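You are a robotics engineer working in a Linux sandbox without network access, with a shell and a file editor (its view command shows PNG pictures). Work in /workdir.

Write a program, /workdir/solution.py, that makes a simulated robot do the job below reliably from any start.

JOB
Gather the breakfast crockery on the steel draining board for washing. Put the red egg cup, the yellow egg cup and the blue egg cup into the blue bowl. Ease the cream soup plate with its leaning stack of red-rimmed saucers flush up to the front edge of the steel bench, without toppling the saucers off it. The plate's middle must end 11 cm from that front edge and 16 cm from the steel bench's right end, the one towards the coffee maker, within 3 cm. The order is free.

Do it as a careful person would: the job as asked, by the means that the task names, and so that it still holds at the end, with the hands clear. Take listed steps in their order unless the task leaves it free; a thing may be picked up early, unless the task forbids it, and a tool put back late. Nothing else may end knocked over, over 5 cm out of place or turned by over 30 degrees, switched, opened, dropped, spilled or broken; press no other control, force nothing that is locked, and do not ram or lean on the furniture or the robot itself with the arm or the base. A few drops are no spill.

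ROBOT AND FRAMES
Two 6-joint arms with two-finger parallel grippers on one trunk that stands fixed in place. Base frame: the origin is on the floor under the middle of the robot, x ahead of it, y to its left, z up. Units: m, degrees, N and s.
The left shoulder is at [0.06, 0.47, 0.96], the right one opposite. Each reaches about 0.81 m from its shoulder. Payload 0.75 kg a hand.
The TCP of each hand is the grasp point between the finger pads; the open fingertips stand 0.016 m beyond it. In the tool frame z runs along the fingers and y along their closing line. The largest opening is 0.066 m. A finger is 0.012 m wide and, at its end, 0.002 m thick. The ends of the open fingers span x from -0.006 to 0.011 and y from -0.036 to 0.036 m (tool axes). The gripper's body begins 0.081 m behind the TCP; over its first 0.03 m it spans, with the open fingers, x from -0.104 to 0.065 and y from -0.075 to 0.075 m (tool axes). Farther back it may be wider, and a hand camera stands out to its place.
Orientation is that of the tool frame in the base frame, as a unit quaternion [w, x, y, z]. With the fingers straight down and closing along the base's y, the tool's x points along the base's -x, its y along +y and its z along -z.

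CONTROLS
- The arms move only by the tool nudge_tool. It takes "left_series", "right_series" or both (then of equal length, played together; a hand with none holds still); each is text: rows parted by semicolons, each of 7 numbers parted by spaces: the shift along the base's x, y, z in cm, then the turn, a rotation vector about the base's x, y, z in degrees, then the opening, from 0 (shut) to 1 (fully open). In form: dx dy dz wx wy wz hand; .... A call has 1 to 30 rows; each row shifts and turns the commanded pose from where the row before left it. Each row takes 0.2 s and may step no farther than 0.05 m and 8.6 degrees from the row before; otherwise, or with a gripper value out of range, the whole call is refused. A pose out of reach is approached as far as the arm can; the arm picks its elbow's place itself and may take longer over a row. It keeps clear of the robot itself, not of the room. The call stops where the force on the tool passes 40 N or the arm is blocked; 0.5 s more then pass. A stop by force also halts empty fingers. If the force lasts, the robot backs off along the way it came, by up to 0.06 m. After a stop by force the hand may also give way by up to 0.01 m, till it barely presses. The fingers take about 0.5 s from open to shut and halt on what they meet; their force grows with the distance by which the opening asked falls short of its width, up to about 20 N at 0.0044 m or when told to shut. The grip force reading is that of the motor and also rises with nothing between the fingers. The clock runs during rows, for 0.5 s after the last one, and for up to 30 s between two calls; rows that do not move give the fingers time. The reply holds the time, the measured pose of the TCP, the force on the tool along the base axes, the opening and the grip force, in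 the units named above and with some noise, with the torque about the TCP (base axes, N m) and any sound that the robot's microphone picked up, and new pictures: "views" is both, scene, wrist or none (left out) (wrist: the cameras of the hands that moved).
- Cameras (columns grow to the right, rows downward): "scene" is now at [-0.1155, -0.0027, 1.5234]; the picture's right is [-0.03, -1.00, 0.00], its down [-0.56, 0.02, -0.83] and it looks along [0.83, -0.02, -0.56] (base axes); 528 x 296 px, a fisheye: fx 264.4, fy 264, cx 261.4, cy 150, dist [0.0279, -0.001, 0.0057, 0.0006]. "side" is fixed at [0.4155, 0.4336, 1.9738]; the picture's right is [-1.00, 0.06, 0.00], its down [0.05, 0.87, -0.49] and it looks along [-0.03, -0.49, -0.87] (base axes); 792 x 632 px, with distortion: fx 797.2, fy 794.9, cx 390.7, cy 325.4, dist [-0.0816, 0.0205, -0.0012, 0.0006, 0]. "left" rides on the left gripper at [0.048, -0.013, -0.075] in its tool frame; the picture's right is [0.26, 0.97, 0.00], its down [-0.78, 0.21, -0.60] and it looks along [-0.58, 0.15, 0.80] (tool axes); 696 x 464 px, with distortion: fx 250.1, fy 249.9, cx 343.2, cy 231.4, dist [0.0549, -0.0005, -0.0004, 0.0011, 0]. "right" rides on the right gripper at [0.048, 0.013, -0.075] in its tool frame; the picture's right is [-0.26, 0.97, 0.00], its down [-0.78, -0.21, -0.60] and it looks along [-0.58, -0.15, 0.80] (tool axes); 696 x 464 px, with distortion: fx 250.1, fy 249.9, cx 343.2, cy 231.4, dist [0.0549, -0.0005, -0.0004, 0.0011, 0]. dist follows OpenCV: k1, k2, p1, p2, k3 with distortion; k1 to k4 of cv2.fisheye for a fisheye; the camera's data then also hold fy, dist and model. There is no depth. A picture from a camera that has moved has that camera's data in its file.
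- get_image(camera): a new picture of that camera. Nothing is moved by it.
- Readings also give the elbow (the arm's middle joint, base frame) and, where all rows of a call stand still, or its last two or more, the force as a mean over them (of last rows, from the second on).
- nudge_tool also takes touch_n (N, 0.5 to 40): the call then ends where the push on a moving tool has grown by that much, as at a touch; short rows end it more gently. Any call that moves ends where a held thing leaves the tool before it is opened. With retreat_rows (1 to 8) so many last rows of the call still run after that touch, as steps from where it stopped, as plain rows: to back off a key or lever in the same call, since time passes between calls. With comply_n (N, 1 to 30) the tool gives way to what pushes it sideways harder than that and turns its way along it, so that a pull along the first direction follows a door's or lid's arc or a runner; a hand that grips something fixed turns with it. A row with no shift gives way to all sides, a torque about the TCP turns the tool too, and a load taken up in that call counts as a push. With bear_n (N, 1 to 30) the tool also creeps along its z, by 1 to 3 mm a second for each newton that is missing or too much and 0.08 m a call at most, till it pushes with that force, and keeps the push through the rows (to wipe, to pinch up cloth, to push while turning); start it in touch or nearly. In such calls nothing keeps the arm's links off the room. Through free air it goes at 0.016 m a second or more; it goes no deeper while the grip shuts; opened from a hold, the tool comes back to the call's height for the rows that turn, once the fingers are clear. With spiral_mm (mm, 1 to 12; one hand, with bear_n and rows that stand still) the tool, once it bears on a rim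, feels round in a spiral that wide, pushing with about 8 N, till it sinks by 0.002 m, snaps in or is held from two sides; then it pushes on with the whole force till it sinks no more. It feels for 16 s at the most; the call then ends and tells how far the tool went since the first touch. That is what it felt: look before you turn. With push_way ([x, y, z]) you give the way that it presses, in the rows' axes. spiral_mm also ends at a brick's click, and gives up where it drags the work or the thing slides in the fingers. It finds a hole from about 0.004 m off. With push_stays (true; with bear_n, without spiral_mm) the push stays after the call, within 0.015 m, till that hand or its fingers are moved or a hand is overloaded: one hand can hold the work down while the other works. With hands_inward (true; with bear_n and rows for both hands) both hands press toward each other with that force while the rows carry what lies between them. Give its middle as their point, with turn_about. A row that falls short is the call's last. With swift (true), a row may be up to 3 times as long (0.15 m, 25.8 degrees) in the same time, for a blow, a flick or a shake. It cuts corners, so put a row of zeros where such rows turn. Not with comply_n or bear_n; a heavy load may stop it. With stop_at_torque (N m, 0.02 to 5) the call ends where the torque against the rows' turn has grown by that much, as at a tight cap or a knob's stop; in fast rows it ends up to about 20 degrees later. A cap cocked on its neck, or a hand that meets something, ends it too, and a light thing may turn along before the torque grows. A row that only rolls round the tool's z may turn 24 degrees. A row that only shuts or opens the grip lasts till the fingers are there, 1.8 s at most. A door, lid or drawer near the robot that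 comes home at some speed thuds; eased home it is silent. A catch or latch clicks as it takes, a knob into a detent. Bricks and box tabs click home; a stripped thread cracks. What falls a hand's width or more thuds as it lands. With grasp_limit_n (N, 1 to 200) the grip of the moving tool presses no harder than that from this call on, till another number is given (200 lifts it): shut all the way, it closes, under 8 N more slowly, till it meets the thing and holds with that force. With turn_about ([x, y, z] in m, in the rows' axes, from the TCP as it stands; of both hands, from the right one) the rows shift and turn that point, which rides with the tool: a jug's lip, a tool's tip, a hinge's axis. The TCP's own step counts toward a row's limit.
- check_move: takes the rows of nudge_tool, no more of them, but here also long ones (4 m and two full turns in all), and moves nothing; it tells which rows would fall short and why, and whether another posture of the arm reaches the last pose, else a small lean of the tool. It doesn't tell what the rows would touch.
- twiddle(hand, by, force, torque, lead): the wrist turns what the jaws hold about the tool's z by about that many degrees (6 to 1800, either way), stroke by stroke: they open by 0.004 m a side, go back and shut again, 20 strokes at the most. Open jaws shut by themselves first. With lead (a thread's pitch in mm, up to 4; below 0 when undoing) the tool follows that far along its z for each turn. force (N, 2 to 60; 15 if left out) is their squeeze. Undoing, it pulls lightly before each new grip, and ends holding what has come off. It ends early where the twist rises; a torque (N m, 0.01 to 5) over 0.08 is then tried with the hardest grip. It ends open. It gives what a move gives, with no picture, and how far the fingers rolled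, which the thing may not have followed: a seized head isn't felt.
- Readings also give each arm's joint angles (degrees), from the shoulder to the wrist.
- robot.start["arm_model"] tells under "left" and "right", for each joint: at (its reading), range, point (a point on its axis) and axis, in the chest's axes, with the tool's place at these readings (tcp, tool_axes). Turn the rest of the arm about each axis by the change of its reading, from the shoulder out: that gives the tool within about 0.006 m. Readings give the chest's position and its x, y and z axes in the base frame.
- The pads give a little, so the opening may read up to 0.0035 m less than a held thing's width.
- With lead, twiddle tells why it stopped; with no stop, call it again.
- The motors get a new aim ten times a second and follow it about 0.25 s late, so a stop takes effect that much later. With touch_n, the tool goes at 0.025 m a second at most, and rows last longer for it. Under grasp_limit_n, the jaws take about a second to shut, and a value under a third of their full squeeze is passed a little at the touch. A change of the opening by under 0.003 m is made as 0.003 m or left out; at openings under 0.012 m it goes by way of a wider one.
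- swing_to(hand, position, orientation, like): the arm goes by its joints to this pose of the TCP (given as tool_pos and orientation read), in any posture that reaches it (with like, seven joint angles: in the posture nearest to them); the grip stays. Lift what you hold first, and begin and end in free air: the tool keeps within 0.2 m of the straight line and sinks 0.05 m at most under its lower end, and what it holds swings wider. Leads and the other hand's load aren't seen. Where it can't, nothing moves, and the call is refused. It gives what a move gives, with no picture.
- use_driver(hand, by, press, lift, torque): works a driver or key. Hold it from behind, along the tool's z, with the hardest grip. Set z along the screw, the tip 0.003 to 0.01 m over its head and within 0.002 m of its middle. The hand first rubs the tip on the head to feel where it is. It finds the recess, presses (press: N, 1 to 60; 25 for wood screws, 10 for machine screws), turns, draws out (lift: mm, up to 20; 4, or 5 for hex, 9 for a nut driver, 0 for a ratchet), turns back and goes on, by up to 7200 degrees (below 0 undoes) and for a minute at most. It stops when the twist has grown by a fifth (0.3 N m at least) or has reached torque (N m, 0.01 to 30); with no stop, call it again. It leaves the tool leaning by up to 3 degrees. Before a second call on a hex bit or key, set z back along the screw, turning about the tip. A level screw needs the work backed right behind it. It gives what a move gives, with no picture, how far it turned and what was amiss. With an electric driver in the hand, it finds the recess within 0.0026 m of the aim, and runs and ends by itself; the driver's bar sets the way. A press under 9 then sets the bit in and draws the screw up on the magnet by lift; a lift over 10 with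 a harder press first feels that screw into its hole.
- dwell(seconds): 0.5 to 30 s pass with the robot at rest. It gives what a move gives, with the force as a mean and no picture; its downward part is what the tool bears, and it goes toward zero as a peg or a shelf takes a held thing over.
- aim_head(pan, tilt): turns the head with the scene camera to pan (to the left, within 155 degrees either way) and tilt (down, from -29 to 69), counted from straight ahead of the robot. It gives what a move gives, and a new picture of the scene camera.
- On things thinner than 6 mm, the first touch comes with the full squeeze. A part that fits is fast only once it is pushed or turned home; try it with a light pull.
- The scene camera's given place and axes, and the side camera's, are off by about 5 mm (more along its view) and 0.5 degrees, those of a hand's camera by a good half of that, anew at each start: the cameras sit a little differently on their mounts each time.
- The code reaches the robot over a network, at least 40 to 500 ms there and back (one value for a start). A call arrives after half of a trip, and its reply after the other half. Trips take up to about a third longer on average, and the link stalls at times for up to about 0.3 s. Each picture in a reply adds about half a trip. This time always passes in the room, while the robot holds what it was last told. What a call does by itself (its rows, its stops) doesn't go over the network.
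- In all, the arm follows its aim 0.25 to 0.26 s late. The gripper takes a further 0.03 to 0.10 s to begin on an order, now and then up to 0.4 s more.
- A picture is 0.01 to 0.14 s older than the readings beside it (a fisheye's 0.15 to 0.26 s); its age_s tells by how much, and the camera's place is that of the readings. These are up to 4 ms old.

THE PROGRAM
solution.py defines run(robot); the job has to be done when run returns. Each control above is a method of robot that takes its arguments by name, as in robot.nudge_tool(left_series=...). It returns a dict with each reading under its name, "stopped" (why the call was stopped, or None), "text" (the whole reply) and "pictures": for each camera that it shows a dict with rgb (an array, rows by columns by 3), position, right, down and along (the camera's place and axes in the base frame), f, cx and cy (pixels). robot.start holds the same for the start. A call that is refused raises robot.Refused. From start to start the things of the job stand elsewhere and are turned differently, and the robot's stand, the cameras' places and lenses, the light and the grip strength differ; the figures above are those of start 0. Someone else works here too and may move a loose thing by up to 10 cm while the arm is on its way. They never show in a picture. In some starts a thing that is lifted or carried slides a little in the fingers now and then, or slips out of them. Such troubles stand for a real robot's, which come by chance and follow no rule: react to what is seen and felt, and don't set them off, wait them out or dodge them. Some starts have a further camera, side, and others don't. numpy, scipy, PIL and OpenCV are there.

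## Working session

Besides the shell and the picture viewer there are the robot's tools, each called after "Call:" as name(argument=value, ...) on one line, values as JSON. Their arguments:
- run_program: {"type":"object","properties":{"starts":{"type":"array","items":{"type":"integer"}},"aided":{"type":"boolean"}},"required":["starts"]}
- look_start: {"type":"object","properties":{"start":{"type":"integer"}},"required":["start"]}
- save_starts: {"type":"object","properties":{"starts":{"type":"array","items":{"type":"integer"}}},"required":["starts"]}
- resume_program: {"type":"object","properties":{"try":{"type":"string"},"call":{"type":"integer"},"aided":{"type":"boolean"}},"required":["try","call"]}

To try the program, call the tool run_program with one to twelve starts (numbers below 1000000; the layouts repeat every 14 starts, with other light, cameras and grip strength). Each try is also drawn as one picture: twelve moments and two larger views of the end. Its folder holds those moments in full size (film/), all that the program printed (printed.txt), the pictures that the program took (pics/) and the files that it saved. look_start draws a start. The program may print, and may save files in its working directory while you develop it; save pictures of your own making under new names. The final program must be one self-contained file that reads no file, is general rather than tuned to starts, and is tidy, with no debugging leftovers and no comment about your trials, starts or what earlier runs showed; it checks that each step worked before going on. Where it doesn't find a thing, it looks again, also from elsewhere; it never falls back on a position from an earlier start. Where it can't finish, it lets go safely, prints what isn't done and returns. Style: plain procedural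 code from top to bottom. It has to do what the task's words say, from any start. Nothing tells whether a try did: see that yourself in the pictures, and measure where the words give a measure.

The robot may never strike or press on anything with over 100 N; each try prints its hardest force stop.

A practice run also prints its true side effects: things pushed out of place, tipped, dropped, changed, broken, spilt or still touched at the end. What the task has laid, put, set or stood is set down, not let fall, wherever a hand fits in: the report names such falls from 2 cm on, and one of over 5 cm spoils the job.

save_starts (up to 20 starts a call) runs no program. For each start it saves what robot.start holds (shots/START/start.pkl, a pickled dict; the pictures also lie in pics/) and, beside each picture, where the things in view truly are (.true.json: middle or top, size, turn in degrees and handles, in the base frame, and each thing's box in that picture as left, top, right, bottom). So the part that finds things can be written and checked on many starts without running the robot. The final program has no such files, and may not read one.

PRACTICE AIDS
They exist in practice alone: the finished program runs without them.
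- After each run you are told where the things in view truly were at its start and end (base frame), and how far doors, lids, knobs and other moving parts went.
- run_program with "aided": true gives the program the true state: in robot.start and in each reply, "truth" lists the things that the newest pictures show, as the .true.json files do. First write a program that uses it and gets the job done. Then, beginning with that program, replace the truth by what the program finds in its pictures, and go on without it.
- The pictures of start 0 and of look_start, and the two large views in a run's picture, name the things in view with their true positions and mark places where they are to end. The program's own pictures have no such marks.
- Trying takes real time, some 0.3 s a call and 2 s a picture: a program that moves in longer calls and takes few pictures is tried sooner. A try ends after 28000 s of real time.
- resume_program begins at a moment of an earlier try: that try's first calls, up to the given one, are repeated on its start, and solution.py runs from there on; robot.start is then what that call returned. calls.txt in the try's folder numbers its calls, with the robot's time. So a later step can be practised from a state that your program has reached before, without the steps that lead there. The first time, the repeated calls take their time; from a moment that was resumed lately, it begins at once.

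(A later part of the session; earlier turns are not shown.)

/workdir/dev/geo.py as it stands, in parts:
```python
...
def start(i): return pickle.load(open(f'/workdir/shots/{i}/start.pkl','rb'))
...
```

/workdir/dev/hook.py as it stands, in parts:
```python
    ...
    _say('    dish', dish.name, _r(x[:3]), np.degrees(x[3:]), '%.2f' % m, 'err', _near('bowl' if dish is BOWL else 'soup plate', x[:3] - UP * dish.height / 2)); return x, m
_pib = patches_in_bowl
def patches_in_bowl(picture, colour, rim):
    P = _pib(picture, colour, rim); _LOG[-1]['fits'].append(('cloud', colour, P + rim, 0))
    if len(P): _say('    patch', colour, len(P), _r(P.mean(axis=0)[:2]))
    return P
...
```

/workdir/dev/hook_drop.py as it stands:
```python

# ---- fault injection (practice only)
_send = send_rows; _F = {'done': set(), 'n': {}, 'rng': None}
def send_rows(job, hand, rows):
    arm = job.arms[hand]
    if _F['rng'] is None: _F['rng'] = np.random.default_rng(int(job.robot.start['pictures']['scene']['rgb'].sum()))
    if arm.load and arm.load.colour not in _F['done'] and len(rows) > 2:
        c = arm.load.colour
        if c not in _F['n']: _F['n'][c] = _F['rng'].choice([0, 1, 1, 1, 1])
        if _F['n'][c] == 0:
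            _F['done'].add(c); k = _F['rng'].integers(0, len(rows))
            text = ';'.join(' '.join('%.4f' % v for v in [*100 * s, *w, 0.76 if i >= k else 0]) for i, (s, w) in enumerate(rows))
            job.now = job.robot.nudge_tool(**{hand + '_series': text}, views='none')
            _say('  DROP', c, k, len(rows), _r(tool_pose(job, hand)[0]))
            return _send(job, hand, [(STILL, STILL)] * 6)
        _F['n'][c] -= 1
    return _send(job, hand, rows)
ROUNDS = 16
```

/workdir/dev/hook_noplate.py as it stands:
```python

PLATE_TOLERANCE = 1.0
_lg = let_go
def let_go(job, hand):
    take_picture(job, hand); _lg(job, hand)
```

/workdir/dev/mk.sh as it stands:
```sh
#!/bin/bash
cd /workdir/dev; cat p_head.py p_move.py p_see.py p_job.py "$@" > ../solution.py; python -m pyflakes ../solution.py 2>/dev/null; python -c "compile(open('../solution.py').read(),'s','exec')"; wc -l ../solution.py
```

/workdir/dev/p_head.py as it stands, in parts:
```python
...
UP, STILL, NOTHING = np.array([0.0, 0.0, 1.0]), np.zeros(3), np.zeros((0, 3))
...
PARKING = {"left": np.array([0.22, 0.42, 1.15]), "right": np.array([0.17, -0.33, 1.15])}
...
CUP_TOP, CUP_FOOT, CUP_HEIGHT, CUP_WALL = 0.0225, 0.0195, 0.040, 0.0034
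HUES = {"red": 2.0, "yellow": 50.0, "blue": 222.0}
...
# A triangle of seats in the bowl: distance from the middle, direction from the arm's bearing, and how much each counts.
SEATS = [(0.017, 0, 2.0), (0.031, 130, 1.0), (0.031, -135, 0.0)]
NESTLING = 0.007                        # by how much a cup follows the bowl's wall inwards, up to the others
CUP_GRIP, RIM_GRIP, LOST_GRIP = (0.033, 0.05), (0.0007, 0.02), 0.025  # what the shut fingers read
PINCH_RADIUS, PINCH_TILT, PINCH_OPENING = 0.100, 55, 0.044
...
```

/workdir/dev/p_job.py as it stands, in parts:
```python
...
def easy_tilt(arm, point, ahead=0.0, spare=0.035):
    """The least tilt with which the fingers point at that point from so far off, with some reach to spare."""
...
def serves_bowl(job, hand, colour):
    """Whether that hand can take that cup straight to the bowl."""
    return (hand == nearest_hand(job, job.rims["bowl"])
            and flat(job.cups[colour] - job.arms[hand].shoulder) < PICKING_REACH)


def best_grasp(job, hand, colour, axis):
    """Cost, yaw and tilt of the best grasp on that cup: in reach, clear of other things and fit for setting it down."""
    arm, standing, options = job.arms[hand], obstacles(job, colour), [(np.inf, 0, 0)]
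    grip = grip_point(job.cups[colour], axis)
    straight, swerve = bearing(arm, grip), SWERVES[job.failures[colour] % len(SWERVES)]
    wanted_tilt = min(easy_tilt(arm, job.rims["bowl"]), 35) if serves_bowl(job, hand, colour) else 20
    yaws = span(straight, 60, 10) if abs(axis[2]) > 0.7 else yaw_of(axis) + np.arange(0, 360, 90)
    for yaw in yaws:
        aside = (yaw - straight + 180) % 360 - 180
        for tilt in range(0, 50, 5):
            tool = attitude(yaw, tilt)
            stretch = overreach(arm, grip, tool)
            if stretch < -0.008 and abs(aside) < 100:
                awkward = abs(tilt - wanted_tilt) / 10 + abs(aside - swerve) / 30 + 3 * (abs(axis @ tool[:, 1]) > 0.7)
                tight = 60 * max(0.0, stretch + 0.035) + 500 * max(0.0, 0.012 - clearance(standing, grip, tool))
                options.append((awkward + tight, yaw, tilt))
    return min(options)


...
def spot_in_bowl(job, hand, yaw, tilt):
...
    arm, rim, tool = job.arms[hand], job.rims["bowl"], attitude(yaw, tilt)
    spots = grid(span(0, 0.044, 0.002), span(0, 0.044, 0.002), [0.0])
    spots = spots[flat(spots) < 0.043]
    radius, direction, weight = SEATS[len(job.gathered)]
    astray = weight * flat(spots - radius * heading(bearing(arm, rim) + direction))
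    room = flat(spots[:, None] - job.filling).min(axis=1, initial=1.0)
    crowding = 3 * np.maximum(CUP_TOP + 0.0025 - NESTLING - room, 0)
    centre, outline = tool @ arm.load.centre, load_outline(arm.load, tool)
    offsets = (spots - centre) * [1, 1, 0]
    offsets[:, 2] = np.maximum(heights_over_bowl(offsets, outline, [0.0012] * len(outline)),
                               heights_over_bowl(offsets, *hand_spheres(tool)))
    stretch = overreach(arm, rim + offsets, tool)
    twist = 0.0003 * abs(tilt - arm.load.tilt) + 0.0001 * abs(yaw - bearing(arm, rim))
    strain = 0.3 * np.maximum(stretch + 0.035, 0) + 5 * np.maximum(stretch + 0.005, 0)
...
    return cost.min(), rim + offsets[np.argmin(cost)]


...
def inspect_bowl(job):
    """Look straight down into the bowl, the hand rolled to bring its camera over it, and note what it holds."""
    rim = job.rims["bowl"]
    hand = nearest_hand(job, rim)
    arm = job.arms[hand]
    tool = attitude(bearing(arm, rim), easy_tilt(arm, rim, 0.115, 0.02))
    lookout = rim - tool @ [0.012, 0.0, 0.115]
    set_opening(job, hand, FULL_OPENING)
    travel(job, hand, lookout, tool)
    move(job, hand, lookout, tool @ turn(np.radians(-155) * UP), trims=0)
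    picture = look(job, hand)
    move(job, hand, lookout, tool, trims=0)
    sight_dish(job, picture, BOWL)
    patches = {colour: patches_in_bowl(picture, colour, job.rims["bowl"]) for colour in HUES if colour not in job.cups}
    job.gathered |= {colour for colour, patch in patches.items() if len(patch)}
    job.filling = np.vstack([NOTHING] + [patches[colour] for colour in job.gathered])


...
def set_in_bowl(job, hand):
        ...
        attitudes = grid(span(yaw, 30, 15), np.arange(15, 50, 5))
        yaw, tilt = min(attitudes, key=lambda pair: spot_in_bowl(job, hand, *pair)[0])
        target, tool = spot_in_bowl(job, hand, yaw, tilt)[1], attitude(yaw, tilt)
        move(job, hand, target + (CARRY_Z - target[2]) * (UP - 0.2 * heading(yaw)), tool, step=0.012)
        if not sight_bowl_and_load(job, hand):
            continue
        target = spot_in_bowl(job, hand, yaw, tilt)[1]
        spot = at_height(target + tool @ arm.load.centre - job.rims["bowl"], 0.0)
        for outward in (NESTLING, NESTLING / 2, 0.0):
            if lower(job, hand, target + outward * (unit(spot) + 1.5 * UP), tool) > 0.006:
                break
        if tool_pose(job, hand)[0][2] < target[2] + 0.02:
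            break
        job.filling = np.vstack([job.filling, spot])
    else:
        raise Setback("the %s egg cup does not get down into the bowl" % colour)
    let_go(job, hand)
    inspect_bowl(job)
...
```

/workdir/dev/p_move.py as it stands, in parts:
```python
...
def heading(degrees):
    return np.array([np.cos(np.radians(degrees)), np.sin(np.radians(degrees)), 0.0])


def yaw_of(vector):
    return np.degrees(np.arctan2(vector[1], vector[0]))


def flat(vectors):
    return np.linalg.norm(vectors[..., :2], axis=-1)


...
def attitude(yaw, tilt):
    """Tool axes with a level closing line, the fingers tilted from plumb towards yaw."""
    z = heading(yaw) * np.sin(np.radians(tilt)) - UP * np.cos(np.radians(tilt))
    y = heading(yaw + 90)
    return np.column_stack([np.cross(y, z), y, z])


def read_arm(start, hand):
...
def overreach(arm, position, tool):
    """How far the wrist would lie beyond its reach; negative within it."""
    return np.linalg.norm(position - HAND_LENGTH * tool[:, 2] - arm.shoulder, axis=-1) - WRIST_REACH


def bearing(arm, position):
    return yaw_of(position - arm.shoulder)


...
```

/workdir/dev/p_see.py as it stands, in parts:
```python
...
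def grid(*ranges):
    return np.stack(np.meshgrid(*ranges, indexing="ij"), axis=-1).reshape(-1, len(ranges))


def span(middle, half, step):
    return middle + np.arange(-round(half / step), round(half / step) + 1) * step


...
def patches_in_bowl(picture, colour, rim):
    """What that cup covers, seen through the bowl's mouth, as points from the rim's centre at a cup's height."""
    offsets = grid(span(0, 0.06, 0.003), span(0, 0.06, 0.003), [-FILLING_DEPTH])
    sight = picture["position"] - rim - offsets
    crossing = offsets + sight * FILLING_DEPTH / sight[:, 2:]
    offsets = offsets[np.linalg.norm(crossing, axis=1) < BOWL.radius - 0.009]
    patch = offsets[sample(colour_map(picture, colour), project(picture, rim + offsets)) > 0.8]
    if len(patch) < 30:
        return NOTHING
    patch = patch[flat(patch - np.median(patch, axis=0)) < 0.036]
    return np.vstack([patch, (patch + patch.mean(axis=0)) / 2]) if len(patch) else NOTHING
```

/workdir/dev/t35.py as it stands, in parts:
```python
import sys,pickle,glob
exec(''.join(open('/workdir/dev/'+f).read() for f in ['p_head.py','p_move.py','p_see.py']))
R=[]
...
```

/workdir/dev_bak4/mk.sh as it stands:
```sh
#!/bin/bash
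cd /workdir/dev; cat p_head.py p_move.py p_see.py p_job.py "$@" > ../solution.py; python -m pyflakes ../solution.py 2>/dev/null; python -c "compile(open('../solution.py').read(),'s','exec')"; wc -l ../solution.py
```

```bash
cd /workdir/dev && python - <<'EOF'
def sub(path, old, new):
    s = open(path).read()
    assert s.count(old) == 1, (path, old, s.count(old))
    open(path, 'w').write(s.replace(old, new))
sub('p_head.py', '''SEATS = [(0.017, 0, 2.0), (0.031, 130, 1.0), (0.031, -135, 0.0)]
NESTLING = 0.007                        # by how much a cup follows the bowl's wall inwards, up to the others
''', '''SEATS = [(0.017, -45, 2.0), (0.029, 135, 2.0), (0.031, -135, 0.3)]
NESTLING = [0.007, 0.0035, 0.0]         # the steps in which a cup follows the bowl's wall inwards to join others
LEAN = 10                               # of such a cup towards the bowl's middle, which gets its foot down first
''')
sub('p_see.py', '''def patches_in_bowl(picture, colour, rim):
    """What that cup covers, seen through the bowl's mouth, as points from the rim's centre at a cup's height."""
''', '''def cup_in_bowl(picture, colour, rim):
    """Where that cup is seen through the bowl's mouth, from the rim's centre: one row, or none if it is not there."""
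''')
sub('p_see.py', '''    patch = patch[flat(patch - np.median(patch, axis=0)) < 0.036]
    return np.vstack([patch, (patch + patch.mean(axis=0)) / 2]) if len(patch) else NOTHING
''', '''    patch = patch[flat(patch - np.median(patch, axis=0)) < 0.036]
    if not len(patch):
        return NOTHING
    (x, y), _ = cv2.minEnclosingCircle(1000 * patch[:, :2].astype(np.float32))
    return np.array([[x, y, 0.0]]) / 1000
''')
sub('p_job.py', '''    patches = {colour: patches_in_bowl(picture, colour, job.rims["bowl"]) for colour in HUES if colour not in job.cups}
    job.gathered |= {colour for colour, patch in patches.items() if len(patch)}
    job.filling = np.vstack([NOTHING] + [patches[colour] for colour in job.gathered])
''', '''    seen = {colour: cup_in_bowl(picture, colour, job.rims["bowl"]) for colour in HUES if colour not in job.cups}
    job.gathered |= {colour for colour, place in seen.items() if len(place)}
    job.filling = np.vstack([NOTHING, *seen.values()])
''')
sub('p_job.py', '''    room = flat(spots[:, None] - job.filling).min(axis=1, initial=1.0)
    crowding = 3 * np.maximum(CUP_TOP + 0.0025 - NESTLING - room, 0)
''', '''    crowding = 3 * np.maximum(2 * CUP_TOP - NESTLING[0] - flat(spots[:, None] - job.filling), 0).sum(axis=1)
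''')
sub('p_job.py', '''    twist = 0.0003 * abs(tilt - arm.load.tilt) + 0.0001 * abs(yaw - bearing(arm, rim))
''', '''    twist = 0.001 * abs(tilt + LEAN * bool(job.gathered) - arm.load.tilt) + 0.0001 * abs(yaw - bearing(arm, rim))
''')
sub('p_job.py', '''    wanted_tilt = min(easy_tilt(arm, job.rims["bowl"]), 35) if serves_bowl(job, hand, colour) else 20
''', '''    bowl_tilt = min(easy_tilt(arm, job.rims["bowl"]), 35) + LEAN * bool(job.gathered)
    wanted_tilt = bowl_tilt if serves_bowl(job, hand, colour) else 20
''')
sub('p_job.py', '''        for outward in (NESTLING, NESTLING / 2, 0.0):
''', '''        for outward in NESTLING if job.gathered else [0.0]:
''')
sub('hook.py', '''_pib = patches_in_bowl
def patches_in_bowl(''', '''_pib = cup_in_bowl
def cup_in_bowl(''')
EOF
./mk.sh hook.py hook_noplate.py; awk 'length>120{print FILENAME": "FNR}' p_*.py; grep -n "def spot_in_bowl" -A22 p_job.py
cat > t36.py <<'EOF'
import sys,pickle,time,glob
exec(''.join(open('/workdir/dev/'+f).read() for f in ['p_head.py','p_move.py','p_see.py','p_job.py']))
np.set_printoptions(precision=0,suppress=True)
st=pickle.load(open('/workdir/shots/0/start.pkl','rb'))
job = SimpleNamespace(arms={hand: read_arm(st, hand) for hand in PARKING}, rims={}); arm=job.arms['left']
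for rim in ([0.425,0.097],[0.504,0.085],[0.578,0.078],[0.621,0.074],[0.65,0.06]):
    job.rims['bowl']=rim=np.array([*rim,0.963]); b=bearing(arm,rim); o='R%.0f'%(1000*flat(rim-arm.shoulder))
    for n in range(3):
        job.gathered=set(list(HUES)[:n]); job.filling=[NOTHING,np.array([0.013*heading(b-45)]),np.array([0.015*heading(b-45),0.027*heading(b+135)])][n]
        t=min(easy_tilt(arm,rim),35)+LEAN*bool(n); tool=attitude(0,t); arm.load=SimpleNamespace(tilt=t,axis=UP@tool,centre=(-0.015*UP)@tool)
        yaw,tilt=min(grid(span(b,30,15),np.arange(15,50,5)),key=lambda p:spot_in_bowl(job,'left',*p)[0]); c,T=spot_in_bowl(job,'left',yaw,tilt); tool=attitude(yaw,tilt); s=T+tool@arm.load.centre-rim
        o+=' | pick%d put%d yaw%+.0f r%.0f a%.0f z%.0f st%.0f'%(t,tilt,yaw-b,1000*flat(s),(yaw_of(s)-b+180)%360-180,1000*s[2],1000*overreach(arm,T,tool))
    print(o)
EOF
python t36.py
```

```text
1159 ../solution.py
231:def spot_in_bowl(job, hand, yaw, tilt):
232-    """Cost and TCP position of the best spot to let go at: deep in the bowl, near the next seat, beside the others."""
233-    arm, rim, tool = job.arms[hand], job.rims["bowl"], attitude(yaw, tilt)
234-    spots = grid(span(0, 0.044, 0.002), span(0, 0.044, 0.002), [0.0])
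235-    spots = spots[flat(spots) < 0.043]
236-    radius, direction, weight = SEATS[len(job.gathered)]
237-    astray = weight * flat(spots - radius * heading(bearing(arm, rim) + direction))
238-    crowding = 3 * np.maximum(2 * CUP_TOP - NESTLING[0] - flat(spots[:, None] - job.filling), 0).sum(axis=1)
239-    centre, outline = tool @ arm.load.centre, load_outline(arm.load, tool)
240-    offsets = (spots - centre) * [1, 1, 0]
241-    offsets[:, 2] = np.maximum(heights_over_bowl(offsets, outline, [0.0012] * len(outline)),
242-                               heights_over_bowl(offsets, *hand_spheres(tool)))
243-    stretch = overreach(arm, rim + offsets, tool)
244-    twist = 0.001 * abs(tilt + LEAN * bool(job.gathered) - arm.load.tilt) + 0.0001 * abs(yaw - bearing(arm, rim))
245-    strain = 0.3 * np.maximum(stretch + 0.035, 0) + 5 * np.maximum(stretch + 0.005, 0)
246-    cost = offsets[:, 2] + centre[2] + astray + crowding + twist + strain
247-    return cost.min(), rim + offsets[np.argmin(cost)]
248-
249-
250-def plate_way(job):
251-    """The shift that takes the plate to its goal."""
252-    return at_height(on_bench(job, *PLATE_GOAL) - job.rims["plate"], 0.0)
253-
R522 | pick15 put15 yaw+0 r16 a-44 z-33 st-86 | pick25 put15 yaw-15 r28 a136 z-18 st-105 | pick25 put15 yaw+15 r33 a-145 z-13 st-110
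R588 | pick20 put20 yaw+0 r16 a-42 z-32 st-41 | pick30 put20 yaw-30 r28 a135 z-19 st-54 | pick30 put20 yaw+15 r32 a-146 z-13 st-66
R649 | pick35 put35 yaw-15 r16 a-46 z-32 st-30 | pick45 put35 yaw-30 r28 a135 z-18 st-38 | pick45 put35 yaw+15 r32 a-146 z-14 st-57
R687 | pick35 put40 yaw+0 r16 a-41 z-27 st-13 | pick45 put35 yaw-15 r29 a137 z-14 st-16 | pick45 put35 yaw+15 r32 a-145 z-14 st-21
R718 | pick35 put45 yaw+0 r10 a-67 z-22 st-5 | pick45 put40 yaw+0 r29 a137 z-10 st-7 | pick45 put40 yaw+0 r34 a-149 z-9 st-15
```

Call:
run_program(starts=[6,10,8,11,12,4], aided=true)

```text
start 6: the program ran to its end; ended at 221 s after 127 calls; force stops 0; side effects: none; picture: runs/023_start6/film.png
truly, at the start (base frame, m): egg cup middle [0.414, -0.16, 0.92], turned -127.0 degrees; bowl middle [0.588, 0.014, 0.932], turned 141.0 degrees; egg cup middle [0.43, 0.026, 0.92], turned -71.0 degrees; egg cup middle [0.406, -0.072, 0.92], turned 74.0 degrees; soup plate middle [0.6, -0.2, 0.92], turned -90.0 degrees; steel draining board top [0.55, -0.13, 0.9], turned -90.0 degrees; coffee maker switch middle [0.524, -0.436, 1.01], turned to -0.0 degrees (shut 0.0, open 24.0); saucer middle [0.605, -0.211, 0.925], turned -90.0 degrees; saucer middle [0.6, -0.206, 0.916], turned -90.0 degrees; small jar middle [0.43, -0.428, 0.851], turned -90.0 degrees; coffee maker middle [0.504, -0.555, 1.076], turned -136.0 degrees; filter holder middle [0.444, -0.621, 1.15], turned -116.0 degrees; coffee maker water arm with the filter lid middle [0.465, -0.6, 1.228], turned to 0.0 degrees (shut 0.0, open 75.0); pull-out bread board middle [0.591, -0.147, 0.836], slid to 0.0 (shut 0.0, open 0.32)
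truly, at the end (base frame, m): egg cup middle [0.536, 0.014, 0.954], turned -96.0 degrees; bowl middle [0.575, 0.011, 0.932], turned 131.0 degrees; egg cup middle [0.577, -0.011, 0.93], turned -66.0 degrees; egg cup middle [0.573, 0.031, 0.933], turned 85.0 degrees; soup plate middle [0.6, -0.2, 0.92], turned -90.0 degrees; steel draining board top [0.55, -0.13, 0.9], turned -90.0 degrees; filter holder middle [0.444, -0.621, 1.15], turned -116.0 degrees; coffee maker switch middle [0.524, -0.436, 1.01], turned to -0.0 degrees (shut 0.0, open 24.0); coffee maker water arm with the filter lid middle [0.465, -0.6, 1.228], turned to 0.0 degrees (shut 0.0, open 75.0); small jar middle [0.43, -0.428, 0.851], turned -90.0 degrees; coffee jug middle [0.446, -0.628, 1.024], turned -104.0 degrees; coffee maker middle [0.504, -0.555, 1.076], turned -136.0 degrees
truly, parts that move: coffee maker switch turns from 0 (shut) to 24 (open) degrees: -0 at the start, -0 to -0 on the way, -0 at the end; coffee maker water arm with the filter lid turns from 0 (shut) to 75 (open) degrees: 0 at the start, 0 to 0 on the way, 0 at the end; pull-out bread board slides from 0 (shut) to 320 (open) mm: 0 at the start, 0 to 0 on the way, 0 at the end; dishwasher power button slides from 0 (shut) to 4 (open) mm: -0 at the start, -0 to -0 on the way, -0 at the end; top sink bench drawer slides from 0 (shut) to 380 (open) mm: 0 at the start, 0 to 0 on the way, 0 at the end; second sink bench drawer slides from 0 (shut) to 380 (open) mm: 0 at the start, 0 to 0 on the way, 0 at the end; tap spout turns from -50 (shut) to 50 (open) degrees: 18 at the start, 18 to 18 on the way, 18 at the end; dishwasher start button slides from 0 (shut) to 4 (open) mm: -0 at the start, -0 to -0 on the way, -0 at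 the end
Done.

start 10: the program ran to its end; ended at 275 s after 142 calls; force stops 0; side effects: none; picture: runs/023_start10/film.png
truly, at the start (base frame, m): egg cup middle [0.354, -0.152, 0.92], turned 106.0 degrees; bowl middle [0.621, 0.074, 0.932], turned 72.0 degrees; egg cup middle [0.487, 0.067, 0.92], turned -11.0 degrees; egg cup middle [0.368, -0.03, 0.92], turned -76.0 degrees; soup plate middle [0.55, -0.15, 0.92], turned -90.0 degrees; steel draining board top [0.5, -0.08, 0.9], turned -90.0 degrees; coffee maker switch middle [0.474, -0.386, 1.01], turned to -0.0 degrees (shut 0.0, open 24.0); saucer middle [0.555, -0.161, 0.925], turned -90.0 degrees; saucer middle [0.55, -0.156, 0.916], turned -90.0 degrees; small jar middle [0.38, -0.378, 0.851], turned -90.0 degrees; pull-out bread board middle [0.541, -0.097, 0.836], slid to 0.0 (shut 0.0, open 0.32); coffee maker middle [0.454, -0.505, 1.076], turned -136.0 degrees
truly, at the end (base frame, m): egg cup middle [0.576, 0.061, 0.952], turned 170.0 degrees; bowl middle [0.611, 0.072, 0.932], turned 73.0 degrees; egg cup middle [0.608, 0.092, 0.933], turned -16.0 degrees; egg cup middle [0.619, 0.05, 0.93], turned -52.0 degrees; soup plate middle [0.55, -0.15, 0.92], turned -90.0 degrees; steel draining board top [0.5, -0.08, 0.9], turned -90.0 degrees; filter holder middle [0.394, -0.571, 1.15], turned -116.0 degrees; coffee maker water arm with the filter lid middle [0.415, -0.55, 1.228], turned to 0.0 degrees (shut 0.0, open 75.0); coffee maker switch middle [0.474, -0.386, 1.01], turned to -0.0 degrees (shut 0.0, open 24.0); coffee jug middle [0.396, -0.578, 1.024], turned -104.0 degrees; small jar middle [0.38, -0.378, 0.851], turned -90.0 degrees; coffee maker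 middle [0.454, -0.505, 1.076], turned -136.0 degrees; dishwasher power button middle [0.296, -0.383, 0.757], slid to -0.0 (shut 0.0, open 0.004); dishwasher start button middle [0.296, -0.455, 0.757], slid to -0.0 (shut 0.0, open 0.004); kettle switch middle [0.368, -0.482, 1.536], turned to 0.0 degrees (shut 0.0, open 14.0)
truly, parts that move: coffee maker switch turns from 0 (shut) to 24 (open) degrees: -0 at the start, -0 to -0 on the way, -0 at the end; pull-out bread board slides from 0 (shut) to 320 (open) mm: 0 at the start, 0 to 0 on the way, 0 at the end; coffee maker water arm with the filter lid turns from 0 (shut) to 75 (open) degrees: 0 at the start, 0 to 0 on the way, 0 at the end; dishwasher power button slides from 0 (shut) to 4 (open) mm: -0 at the start, -0 to -0 on the way, -0 at the end; dishwasher start button slides from 0 (shut) to 4 (open) mm: -0 at the start, -0 to -0 on the way, -0 at the end; top sink bench drawer slides from 0 (shut) to 380 (open) mm: 0 at the start, 0 to 0 on the way, 0 at the end; second sink bench drawer slides from 0 (shut) to 380 (open) mm: 0 at the start, 0 to 0 on the way, 0 at the end; tap spout turns from -50 (shut) to 50 (open) degrees: 18 at the start, 18 to 18 on the way, 18 at the end
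Setback: the red egg cup slipped out of the fingers
Done.

start 8: the program ran to its end; ended at 204 s after 119 calls; force stops 0; side effects: none; picture: runs/023_start8/film.png
truly, at the start (base frame, m): egg cup middle [0.325, -0.041, 0.92], turned 28.0 degrees; bowl middle [0.425, 0.097, 0.932], turned -94.0 degrees; egg cup middle [0.277, 0.134, 0.92], turned 80.0 degrees; egg cup middle [0.278, 0.061, 0.92], turned 44.0 degrees; soup plate middle [0.5, -0.1, 0.92], turned -90.0 degrees; steel draining board top [0.45, -0.03, 0.9], turned -90.0 degrees; saucer middle [0.505, -0.111, 0.925], turned -90.0 degrees; saucer middle [0.5, -0.106, 0.916], turned -90.0 degrees; coffee maker switch middle [0.424, -0.336, 1.01], turned to -0.0 degrees (shut 0.0, open 24.0); pull-out bread board middle [0.491, -0.046, 0.836], slid to 0.0 (shut 0.0, open 0.32); small jar middle [0.33, -0.328, 0.851], turned -90.0 degrees; coffee maker middle [0.404, -0.455, 1.076], turned -136.0 degrees; coffee maker water arm with the filter lid middle [0.365, -0.5, 1.228], turned to 0.0 degrees (shut 0.0, open 75.0); filter holder middle [0.344, -0.521, 1.15], turned -116.0 degrees; sink squeegee middle [0.695, -0.001, 1.001], turned -90.0 degrees; top sink bench drawer middle [0.458, -0.046, 0.745], slid to 0.0 (shut 0.0, open 0.38)
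truly, at the end (base frame, m): egg cup middle [0.401, 0.117, 0.944], turned 31.0 degrees; bowl middle [0.426, 0.102, 0.932], turned -100.0 degrees; egg cup middle [0.424, 0.08, 0.93], turned 86.0 degrees; egg cup middle [0.445, 0.117, 0.938], turned 21.0 degrees; soup plate middle [0.5, -0.1, 0.92], turned -90.0 degrees; steel draining board top [0.45, -0.03, 0.9], turned -90.0 degrees; filter holder middle [0.344, -0.521, 1.15], turned -116.0 degrees; coffee maker water arm with the filter lid middle [0.365, -0.5, 1.228], turned to 0.0 degrees (shut 0.0, open 75.0); coffee jug middle [0.346, -0.528, 1.024], turned -104.0 degrees; coffee maker switch middle [0.424, -0.336, 1.01], turned to -0.0 degrees (shut 0.0, open 24.0); coffee maker middle [0.404, -0.455, 1.076], turned -136.0 degrees; small jar middle [0.33, -0.328, 0.851], turned -90.0 degrees; coffee maker tank lid middle [0.526, -0.438, 1.274], turned to 100.0 degrees (shut 0.0, open 105.0); dishwasher power button middle [0.246, -0.333, 0.757], slid to -0.0 (shut 0.0, open 0.004); dishwasher start button middle [0.246, -0.405, 0.757], slid to -0.0 (shut 0.0, open 0.004); kettle switch middle [0.318, -0.432, 1.536], turned to 0.0 degrees (shut 0.0, open 14.0)
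truly, parts that move: coffee maker switch turns from 0 (shut) to 24 (open) degrees: -0 at the start, -0 to -0 on the way, -0 at the end; pull-out bread board slides from 0 (shut) to 320 (open) mm: 0 at the start, 0 to 0 on the way, 0 at the end; coffee maker water arm with the filter lid turns from 0 (shut) to 75 (open) degrees: 0 at the start, 0 to 0 on the way, 0 at the end; top sink bench drawer slides from 0 (shut) to 380 (open) mm: 0 at the start, 0 to 0 on the way, 0 at the end; coffee maker tank lid turns from 0 (shut) to 105 (open) degrees: 100 at the start, 100 to 100 on the way, 100 at the end; dishwasher power button slides from 0 (shut) to 4 (open) mm: -0 at the start, -0 to -0 on the way, -0 at the end; dishwasher start button slides from 0 (shut) to 4 (open) mm: -0 at the start, -0 to -0 on the way, -0 at the end; kettle switch turns from 0 (shut) to 14 (open) degrees: 0 at the start, 0 to 0 on the way, 0 at the end
Done.

start 11: the program ran to its end; ended at 229 s after 144 calls; force stops 0; side effects: none; picture: runs/023_start11/film.png
truly, at the start (base frame, m): egg cup middle [0.34, -0.259, 0.92], turned -143.0 degrees; bowl middle [0.504, 0.085, 0.932], turned -178.0 degrees; egg cup middle [0.322, 0.094, 0.92], turned 155.0 degrees; egg cup middle [0.389, -0.117, 0.92], turned -105.0 degrees; soup plate middle [0.55, -0.15, 0.92], turned -90.0 degrees; steel draining board top [0.5, -0.08, 0.9], turned -90.0 degrees; coffee maker switch middle [0.474, -0.386, 1.01], turned to -0.0 degrees (shut 0.0, open 24.0); saucer middle [0.555, -0.161, 0.925], turned -90.0 degrees; saucer middle [0.55, -0.156, 0.916], turned -90.0 degrees; small jar middle [0.38, -0.378, 0.851], turned -90.0 degrees; coffee maker middle [0.454, -0.505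, 1.076], turned -136.0 degrees; filter holder middle [0.394, -0.571, 1.15], turned -116.0 degrees; coffee maker water arm with the filter lid middle [0.415, -0.55, 1.228], turned to 0.0 degrees (shut 0.0, open 75.0); coffee jug middle [0.396, -0.578, 1.024], turned -104.0 degrees; pull-out bread board middle [0.541, -0.096, 0.836], slid to 0.0 (shut 0.0, open 0.32); coffee maker tank lid middle [0.576, -0.488, 1.274], turned to 100.0 degrees (shut 0.0, open 105.0)
truly, at the end (base frame, m): egg cup middle [0.476, 0.1, 0.943], turned -95.0 degrees; bowl middle [0.505, 0.093, 0.932], turned 163.0 degrees; egg cup middle [0.507, 0.072, 0.93], turned 141.0 degrees; egg cup middle [0.521, 0.111, 0.938], turned -111.0 degrees; soup plate middle [0.55, -0.15, 0.92], turned -90.0 degrees; steel draining board top [0.5, -0.08, 0.9], turned -90.0 degrees; filter holder middle [0.394, -0.571, 1.15], turned -116.0 degrees; coffee maker water arm with the filter lid middle [0.415, -0.55, 1.228], turned to 0.0 degrees (shut 0.0, open 75.0); coffee maker switch middle [0.474, -0.386, 1.01], turned to -0.0 degrees (shut 0.0, open 24.0); coffee jug middle [0.396, -0.578, 1.024], turned -104.0 degrees; small jar middle [0.38, -0.378, 0.851], turned -90.0 degrees; coffee maker middle [0.454, -0.505, 1.076], turned -136.0 degrees; dishwasher power button middle [0.296, -0.383, 0.757], slid to -0.0 (shut 0.0, open 0.004); dishwasher start button middle [0.296, -0.455, 0.757], slid to -0.0 (shut 0.0, open 0.004)
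truly, parts that move: coffee maker switch turns from 0 (shut) to 24 (open) degrees: -0 at the start, -0 to -0 on the way, -0 at the end; coffee maker water arm with the filter lid turns from 0 (shut) to 75 (open) degrees: 0 at the start, 0 to 0 on the way, 0 at the end; pull-out bread board slides from 0 (shut) to 320 (open) mm: 0 at the start, 0 to 0 on the way, 0 at the end; coffee maker tank lid turns from 0 (shut) to 105 (open) degrees: 100 at the start, 100 to 100 on the way, 100 at the end; dishwasher power button slides from 0 (shut) to 4 (open) mm: -0 at the start, -0 to -0 on the way, -0 at the end; dishwasher start button slides from 0 (shut) to 4 (open) mm: -0 at the start, -0 to -0 on the way, -0 at the end; top sink bench drawer slides from 0 (shut) to 380 (open) mm: 0 at the start, 0 to 0 on the way, 0 at the end; second sink bench drawer slides from 0 (shut) to 380 (open) mm: 0 at the start, 0 to 0 on the way, 0 at the end
Setback: the blue egg cup has changed its place
Done.

start 12: the program ran to its end; ended at 188 s after 107 calls; force stops 0; side effects: none; picture: runs/023_start12/film.png
truly, at the start (base frame, m): egg cup middle [0.345, -0.101, 0.92], turned -177.0 degrees; bowl middle [0.578, 0.078, 0.932], turned -77.0 degrees; egg cup middle [0.33, 0.105, 0.92], turned 120.0 degrees; egg cup middle [0.451, 0.021, 0.92], turned 72.0 degrees; soup plate middle [0.55, -0.15, 0.92], turned -90.0 degrees; steel draining board top [0.5, -0.08, 0.9], turned -90.0 degrees; saucer middle [0.555, -0.161, 0.925], turned -90.0 degrees; coffee maker switch middle [0.474, -0.386, 1.01], turned to -0.0 degrees (shut 0.0, open 24.0); saucer middle [0.55, -0.156, 0.916], turned -90.0 degrees; small jar middle [0.38, -0.378, 0.851],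 turned -90.0 degrees; pull-out bread board middle [0.541, -0.096, 0.836], slid to 0.0 (shut 0.0, open 0.32); coffee maker middle [0.454, -0.505, 1.076], turned -136.0 degrees
truly, at the end (base frame, m): egg cup middle [0.54, 0.084, 0.953], turned -135.0 degrees; bowl middle [0.577, 0.089, 0.932], turned -81.0 degrees; egg cup middle [0.581, 0.067, 0.93], turned 104.0 degrees; egg cup middle [0.574, 0.11, 0.933], turned 92.0 degrees; soup plate middle [0.55, -0.15, 0.92], turned -90.0 degrees; steel draining board top [0.5, -0.08, 0.9], turned -90.0 degrees; filter holder middle [0.394, -0.571, 1.15], turned -116.0 degrees; coffee maker water arm with the filter lid middle [0.415, -0.55, 1.228], turned to 0.0 degrees (shut 0.0, open 75.0); coffee maker switch middle [0.474, -0.386, 1.01], turned to -0.0 degrees (shut 0.0, open 24.0); coffee jug middle [0.396, -0.578, 1.024], turned -104.0 degrees; small jar middle [0.38, -0.378, 0.851], turned -90.0 degrees; coffee maker middle [0.454, -0.505, 1.076], turned -136.0 degrees; dishwasher power button middle [0.296, -0.383, 0.757], slid to -0.0 (shut 0.0, open 0.004); dishwasher start button middle [0.296, -0.455, 0.757], slid to -0.0 (shut 0.0, open 0.004)
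truly, parts that move: coffee maker switch turns from 0 (shut) to 24 (open) degrees: -0 at the start, -0 to -0 on the way, -0 at the end; pull-out bread board slides from 0 (shut) to 320 (open) mm: 0 at the start, 0 to 0 on the way, 0 at the end; coffee maker water arm with the filter lid turns from 0 (shut) to 75 (open) degrees: 0 at the start, 0 to 0 on the way, 0 at the end; dishwasher power button slides from 0 (shut) to 4 (open) mm: -0 at the start, -0 to -0 on the way, -0 at the end; dishwasher start button slides from 0 (shut) to 4 (open) mm: -0 at the start, -0 to -0 on the way, -0 at the end; top sink bench drawer slides from 0 (shut) to 380 (open) mm: 0 at the start, 0 to 0 on the way, 0 at the end; second sink bench drawer slides from 0 (shut) to 380 (open) mm: 0 at the start, 0 to 0 on the way, 0 at the end; tap spout turns from -50 (shut) to 50 (open) degrees: 18 at the start, 18 to 18 on the way, 18 at the end
Done.

start 4: the program ran to its end; ended at 260 s after 135 calls; force stops 0; side effects: none; picture: runs/023_start4/film.png
truly, at the start (base frame, m): egg cup middle [0.426, -0.251, 0.92], turned 109.0 degrees; bowl middle [0.645, 0.075, 0.932], turned 11.0 degrees; egg cup middle [0.52, 0.086, 0.92], turned -15.0 degrees; egg cup middle [0.38, -0.041, 0.92], turned -153.0 degrees; soup plate middle [0.6, -0.15, 0.92], turned -90.0 degrees; steel draining board top [0.55, -0.08, 0.9], turned -90.0 degrees; coffee maker switch middle [0.524, -0.386, 1.01], turned to -0.0 degrees (shut 0.0, open 24.0); small jar middle [0.43, -0.378, 0.851], turned -90.0 degrees; filter holder middle [0.444, -0.571, 1.15], turned -116.0 degrees; coffee maker middle [0.504, -0.505, 1.076], turned -136.0 degrees; saucer middle [0.605, -0.161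, 0.925], turned -90.0 degrees; coffee maker water arm with the filter lid middle [0.465, -0.55, 1.228], turned to 0.0 degrees (shut 0.0, open 75.0); saucer middle [0.6, -0.156, 0.916], turned -90.0 degrees; coffee jug middle [0.446, -0.578, 1.024], turned -104.0 degrees; dishwasher power button middle [0.346, -0.383, 0.757], slid to -0.0 (shut 0.0, open 0.004); pull-out bread board middle [0.591, -0.096, 0.836], slid to 0.0 (shut 0.0, open 0.32)
truly, at the end (base frame, m): egg cup middle [0.609, 0.076, 0.941], turned 137.0 degrees; bowl middle [0.637, 0.078, 0.932], turned 2.0 degrees; egg cup middle [0.645, 0.056, 0.931], turned -19.0 degrees; egg cup middle [0.658, 0.095, 0.939], turned -177.0 degrees; soup plate middle [0.6, -0.15, 0.92], turned -90.0 degrees; steel draining board top [0.55, -0.08, 0.9], turned -90.0 degrees; filter holder middle [0.444, -0.571, 1.15], turned -116.0 degrees; coffee maker water arm with the filter lid middle [0.465, -0.55, 1.228], turned to 0.0 degrees (shut 0.0, open 75.0); coffee maker switch middle [0.524, -0.386, 1.01], turned to -0.0 degrees (shut 0.0, open 24.0); coffee jug middle [0.446, -0.578, 1.024], turned -104.0 degrees; small jar middle [0.43, -0.378, 0.851], turned -90.0 degrees; coffee maker middle [0.504, -0.505, 1.076], turned -136.0 degrees; dishwasher power button middle [0.346, -0.383, 0.757], slid to -0.0 (shut 0.0, open 0.004)
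truly, parts that move: coffee maker switch turns from 0 (shut) to 24 (open) degrees: -0 at the start, -0 to -0 on the way, -0 at the end; coffee maker water arm with the filter lid turns from 0 (shut) to 75 (open) degrees: 0 at the start, 0 to 0 on the way, 0 at the end; dishwasher power button slides from 0 (shut) to 4 (open) mm: -0 at the start, -0 to -0 on the way, -0 at the end; pull-out bread board slides from 0 (shut) to 320 (open) mm: 0 at the start, 0 to 0 on the way, 0 at the end; dishwasher start button slides from 0 (shut) to 4 (open) mm: -0 at the start, -0 to -0 on the way, -0 at the end; top sink bench drawer slides from 0 (shut) to 380 (open) mm: 0 at the start, 0 to 0 on the way, 0 at the end; second sink bench drawer slides from 0 (shut) to 380 (open) mm: 0 at the start, 0 to 0 on the way, 0 at the end; tap spout turns from -50 (shut) to 50 (open) degrees: 18 at the start, 18 to 18 on the way, 18 at the end
Setback: the blue egg cup is not where it was
Done.
```

```bash
cd /workdir/dev; ./n.sh 023; python t33.py 023
```

```text
== 023_start10
     !! the red egg cup slipped out of the fingers
    [ 2 -16 -32] 0 dz [-1] held b(0,0,0) z927 r15/11 -> b(0,0,0) z924 r12
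    [ -6 28 -13] -17 dz [-4, -3, 0] held b(0,0,0) z924 r12 z949 r31/11 -> b(0,2,0) z926 r16/6 z938 r25/26
    [-34 -10 -6] 17 dz [0, 1, -1] held b(-4,-2,0) z931 r23/26 z934 r22/59 z953 r34/4 -> b(-10,-4,0) z930 r23/25 z933 r20/45 z952 r37/15
== 023_start11
    [ 0 -16 -33] 3 dz [1] held b(0,0,0) z929 r17/1 -> b(0,0,0) z924 r13
    [ -2 28 -19] -16 dz [0, 0, 1] held b(0,3,0) z926 r16/6 z943 r26/10 -> b(1,7,0) z927 r17/8 z939 r24/2
     !! the blue egg cup has changed its place
    [-32 4 -13] 3 dz [-3, 1, 2] held b(0,1,0) z930 r21/19 z936 r23/11 z951 r32/15 -> b(0,1,0) z930 r21/19 z938 r24/19 z943 r30/22
== 023_start12
    [ 2 -16 -31] -13 dz [-3] held b(0,0,0) z927 r14/1 -> b(0,0,0) z924 r13
    [ -4 28 -18] -31 dz [1, 1, 1] held b(-1,3,0) z926 r16/5 z942 r26/7 -> b(1,10,0) z926 r16/6 z939 r25/10
    [-32 2 -14] 18 dz [0, 0, 5] held b(-2,1,0) z932 r21/62 z932 r25/31 z952 r32/11 -> b(-2,1,0) z930 r22/24 z933 r21/45 z953 r37/16
== 023_start4
    [ 4 -16 -23] 1 dz [-3] held b(0,0,0) z935 r15/9 -> b(-6,-3,0) z924 r11
    [ -6 28 -15] -16 dz [1, -3, 0] held b(-1,1,0) z924 r15 z946 r28/5 -> b(0,5,0) z926 r15/4 z941 r26/3
     !! the blue egg cup is not where it was
    [-32 0 -13] 17 dz [4, -2, 0] held b(-2,1,0) z929 r20/16 z938 r25/24 z948 r32/11 -> b(-2,1,0) z931 r23/25 z939 r27/38 z941 r28/17
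== 023_start6
    [ 2 -12 -26] 1 dz [1] held b(-1,-1,1)/2 z935 r14/4 -> b(-10,-5,0) z924 r12
    [ -2 28 -13] -16 dz [-5, -2, 1] held b(0,3,0) z925 r15/2 z948 r26/11 -> b(-1,3,0) z925 r15/4 z940 r26/6
    [-34 4 -10] 2 dz [0, 0, 4] held b(1,-1,0) z930 r24/24 z932 r20/58 z955 r34/11 -> b(-2,-1,0) z930 r22/20 z933 r20/50 z954 r39/12
== 023_start8
    [ 0 -16 -33] 1 dz [1] held b(0,0,0) z929 r14 -> b(-2,-1,0) z924 r14
    [ 0 28 -19] -17 dz [-1, 1, -1] held b(0,3,0) z927 r17/8 z942 r25/11 -> b(0,3,0) z927 r17/8 z938 r24/8
    [-30 8 -15] 2 dz [1, 5, 7] held b(5,3,0) z929 r20/17 z936 r22/7 z953 r32/9 -> b(3,3,0) z930 r22/21 z938 r24/9 z944 r29/3
023.4     R700 (r15 a -33 z926 t 4) (r26 a 138 z941 t 3) sep 170 | (r23 a -36 z931 t25) (r27 a  73 z939 t38) (r28 a-142 z941 t17) mv 5 2
023.11    R584 (r17 a -56 z927 t 8) (r24 a 133 z939 t 2) sep 171 | (r21 a -44 z930 t19) (r24 a  89 z938 t19) (r30 a-153 z943 t22) mv 7 1
023.8     R519 (r17 a -44 z927 t 8) (r24 a 131 z938 t 8) sep 175 | (r22 a -50 z930 t21) (r24 a  84 z938 t 9) (r29 a-165 z944 t 3) mv 3 4
023.10    R686 (r16 a -44 z926 t 6) (r25 a 146 z938 t26) sep 169 | (r23 a -35 z930 t25) (r20 a 134 z933 t45) (r37 a-127 z952 t15) mv 2 11
023.12    R644 (r16 a -54 z926 t 6) (r25 a 133 z939 t10) sep 173 | (r22 a -43 z930 t24) (r21 a 134 z933 t45) (r37 a-136 z953 t16) mv 10 2
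023.6     R691 (r15 a -56 z925 t 4) (r26 a 136 z940 t 6) sep 168 | (r22 a -43 z930 t20) (r20 a 137 z933 t50) (r39 a-143 z954 t12) mv 3 2
```

```bash
cd /workdir/dev; ./mk.sh hook.py hook_drop.py hook_noplate.py
```

```text
1177 ../solution.py
```

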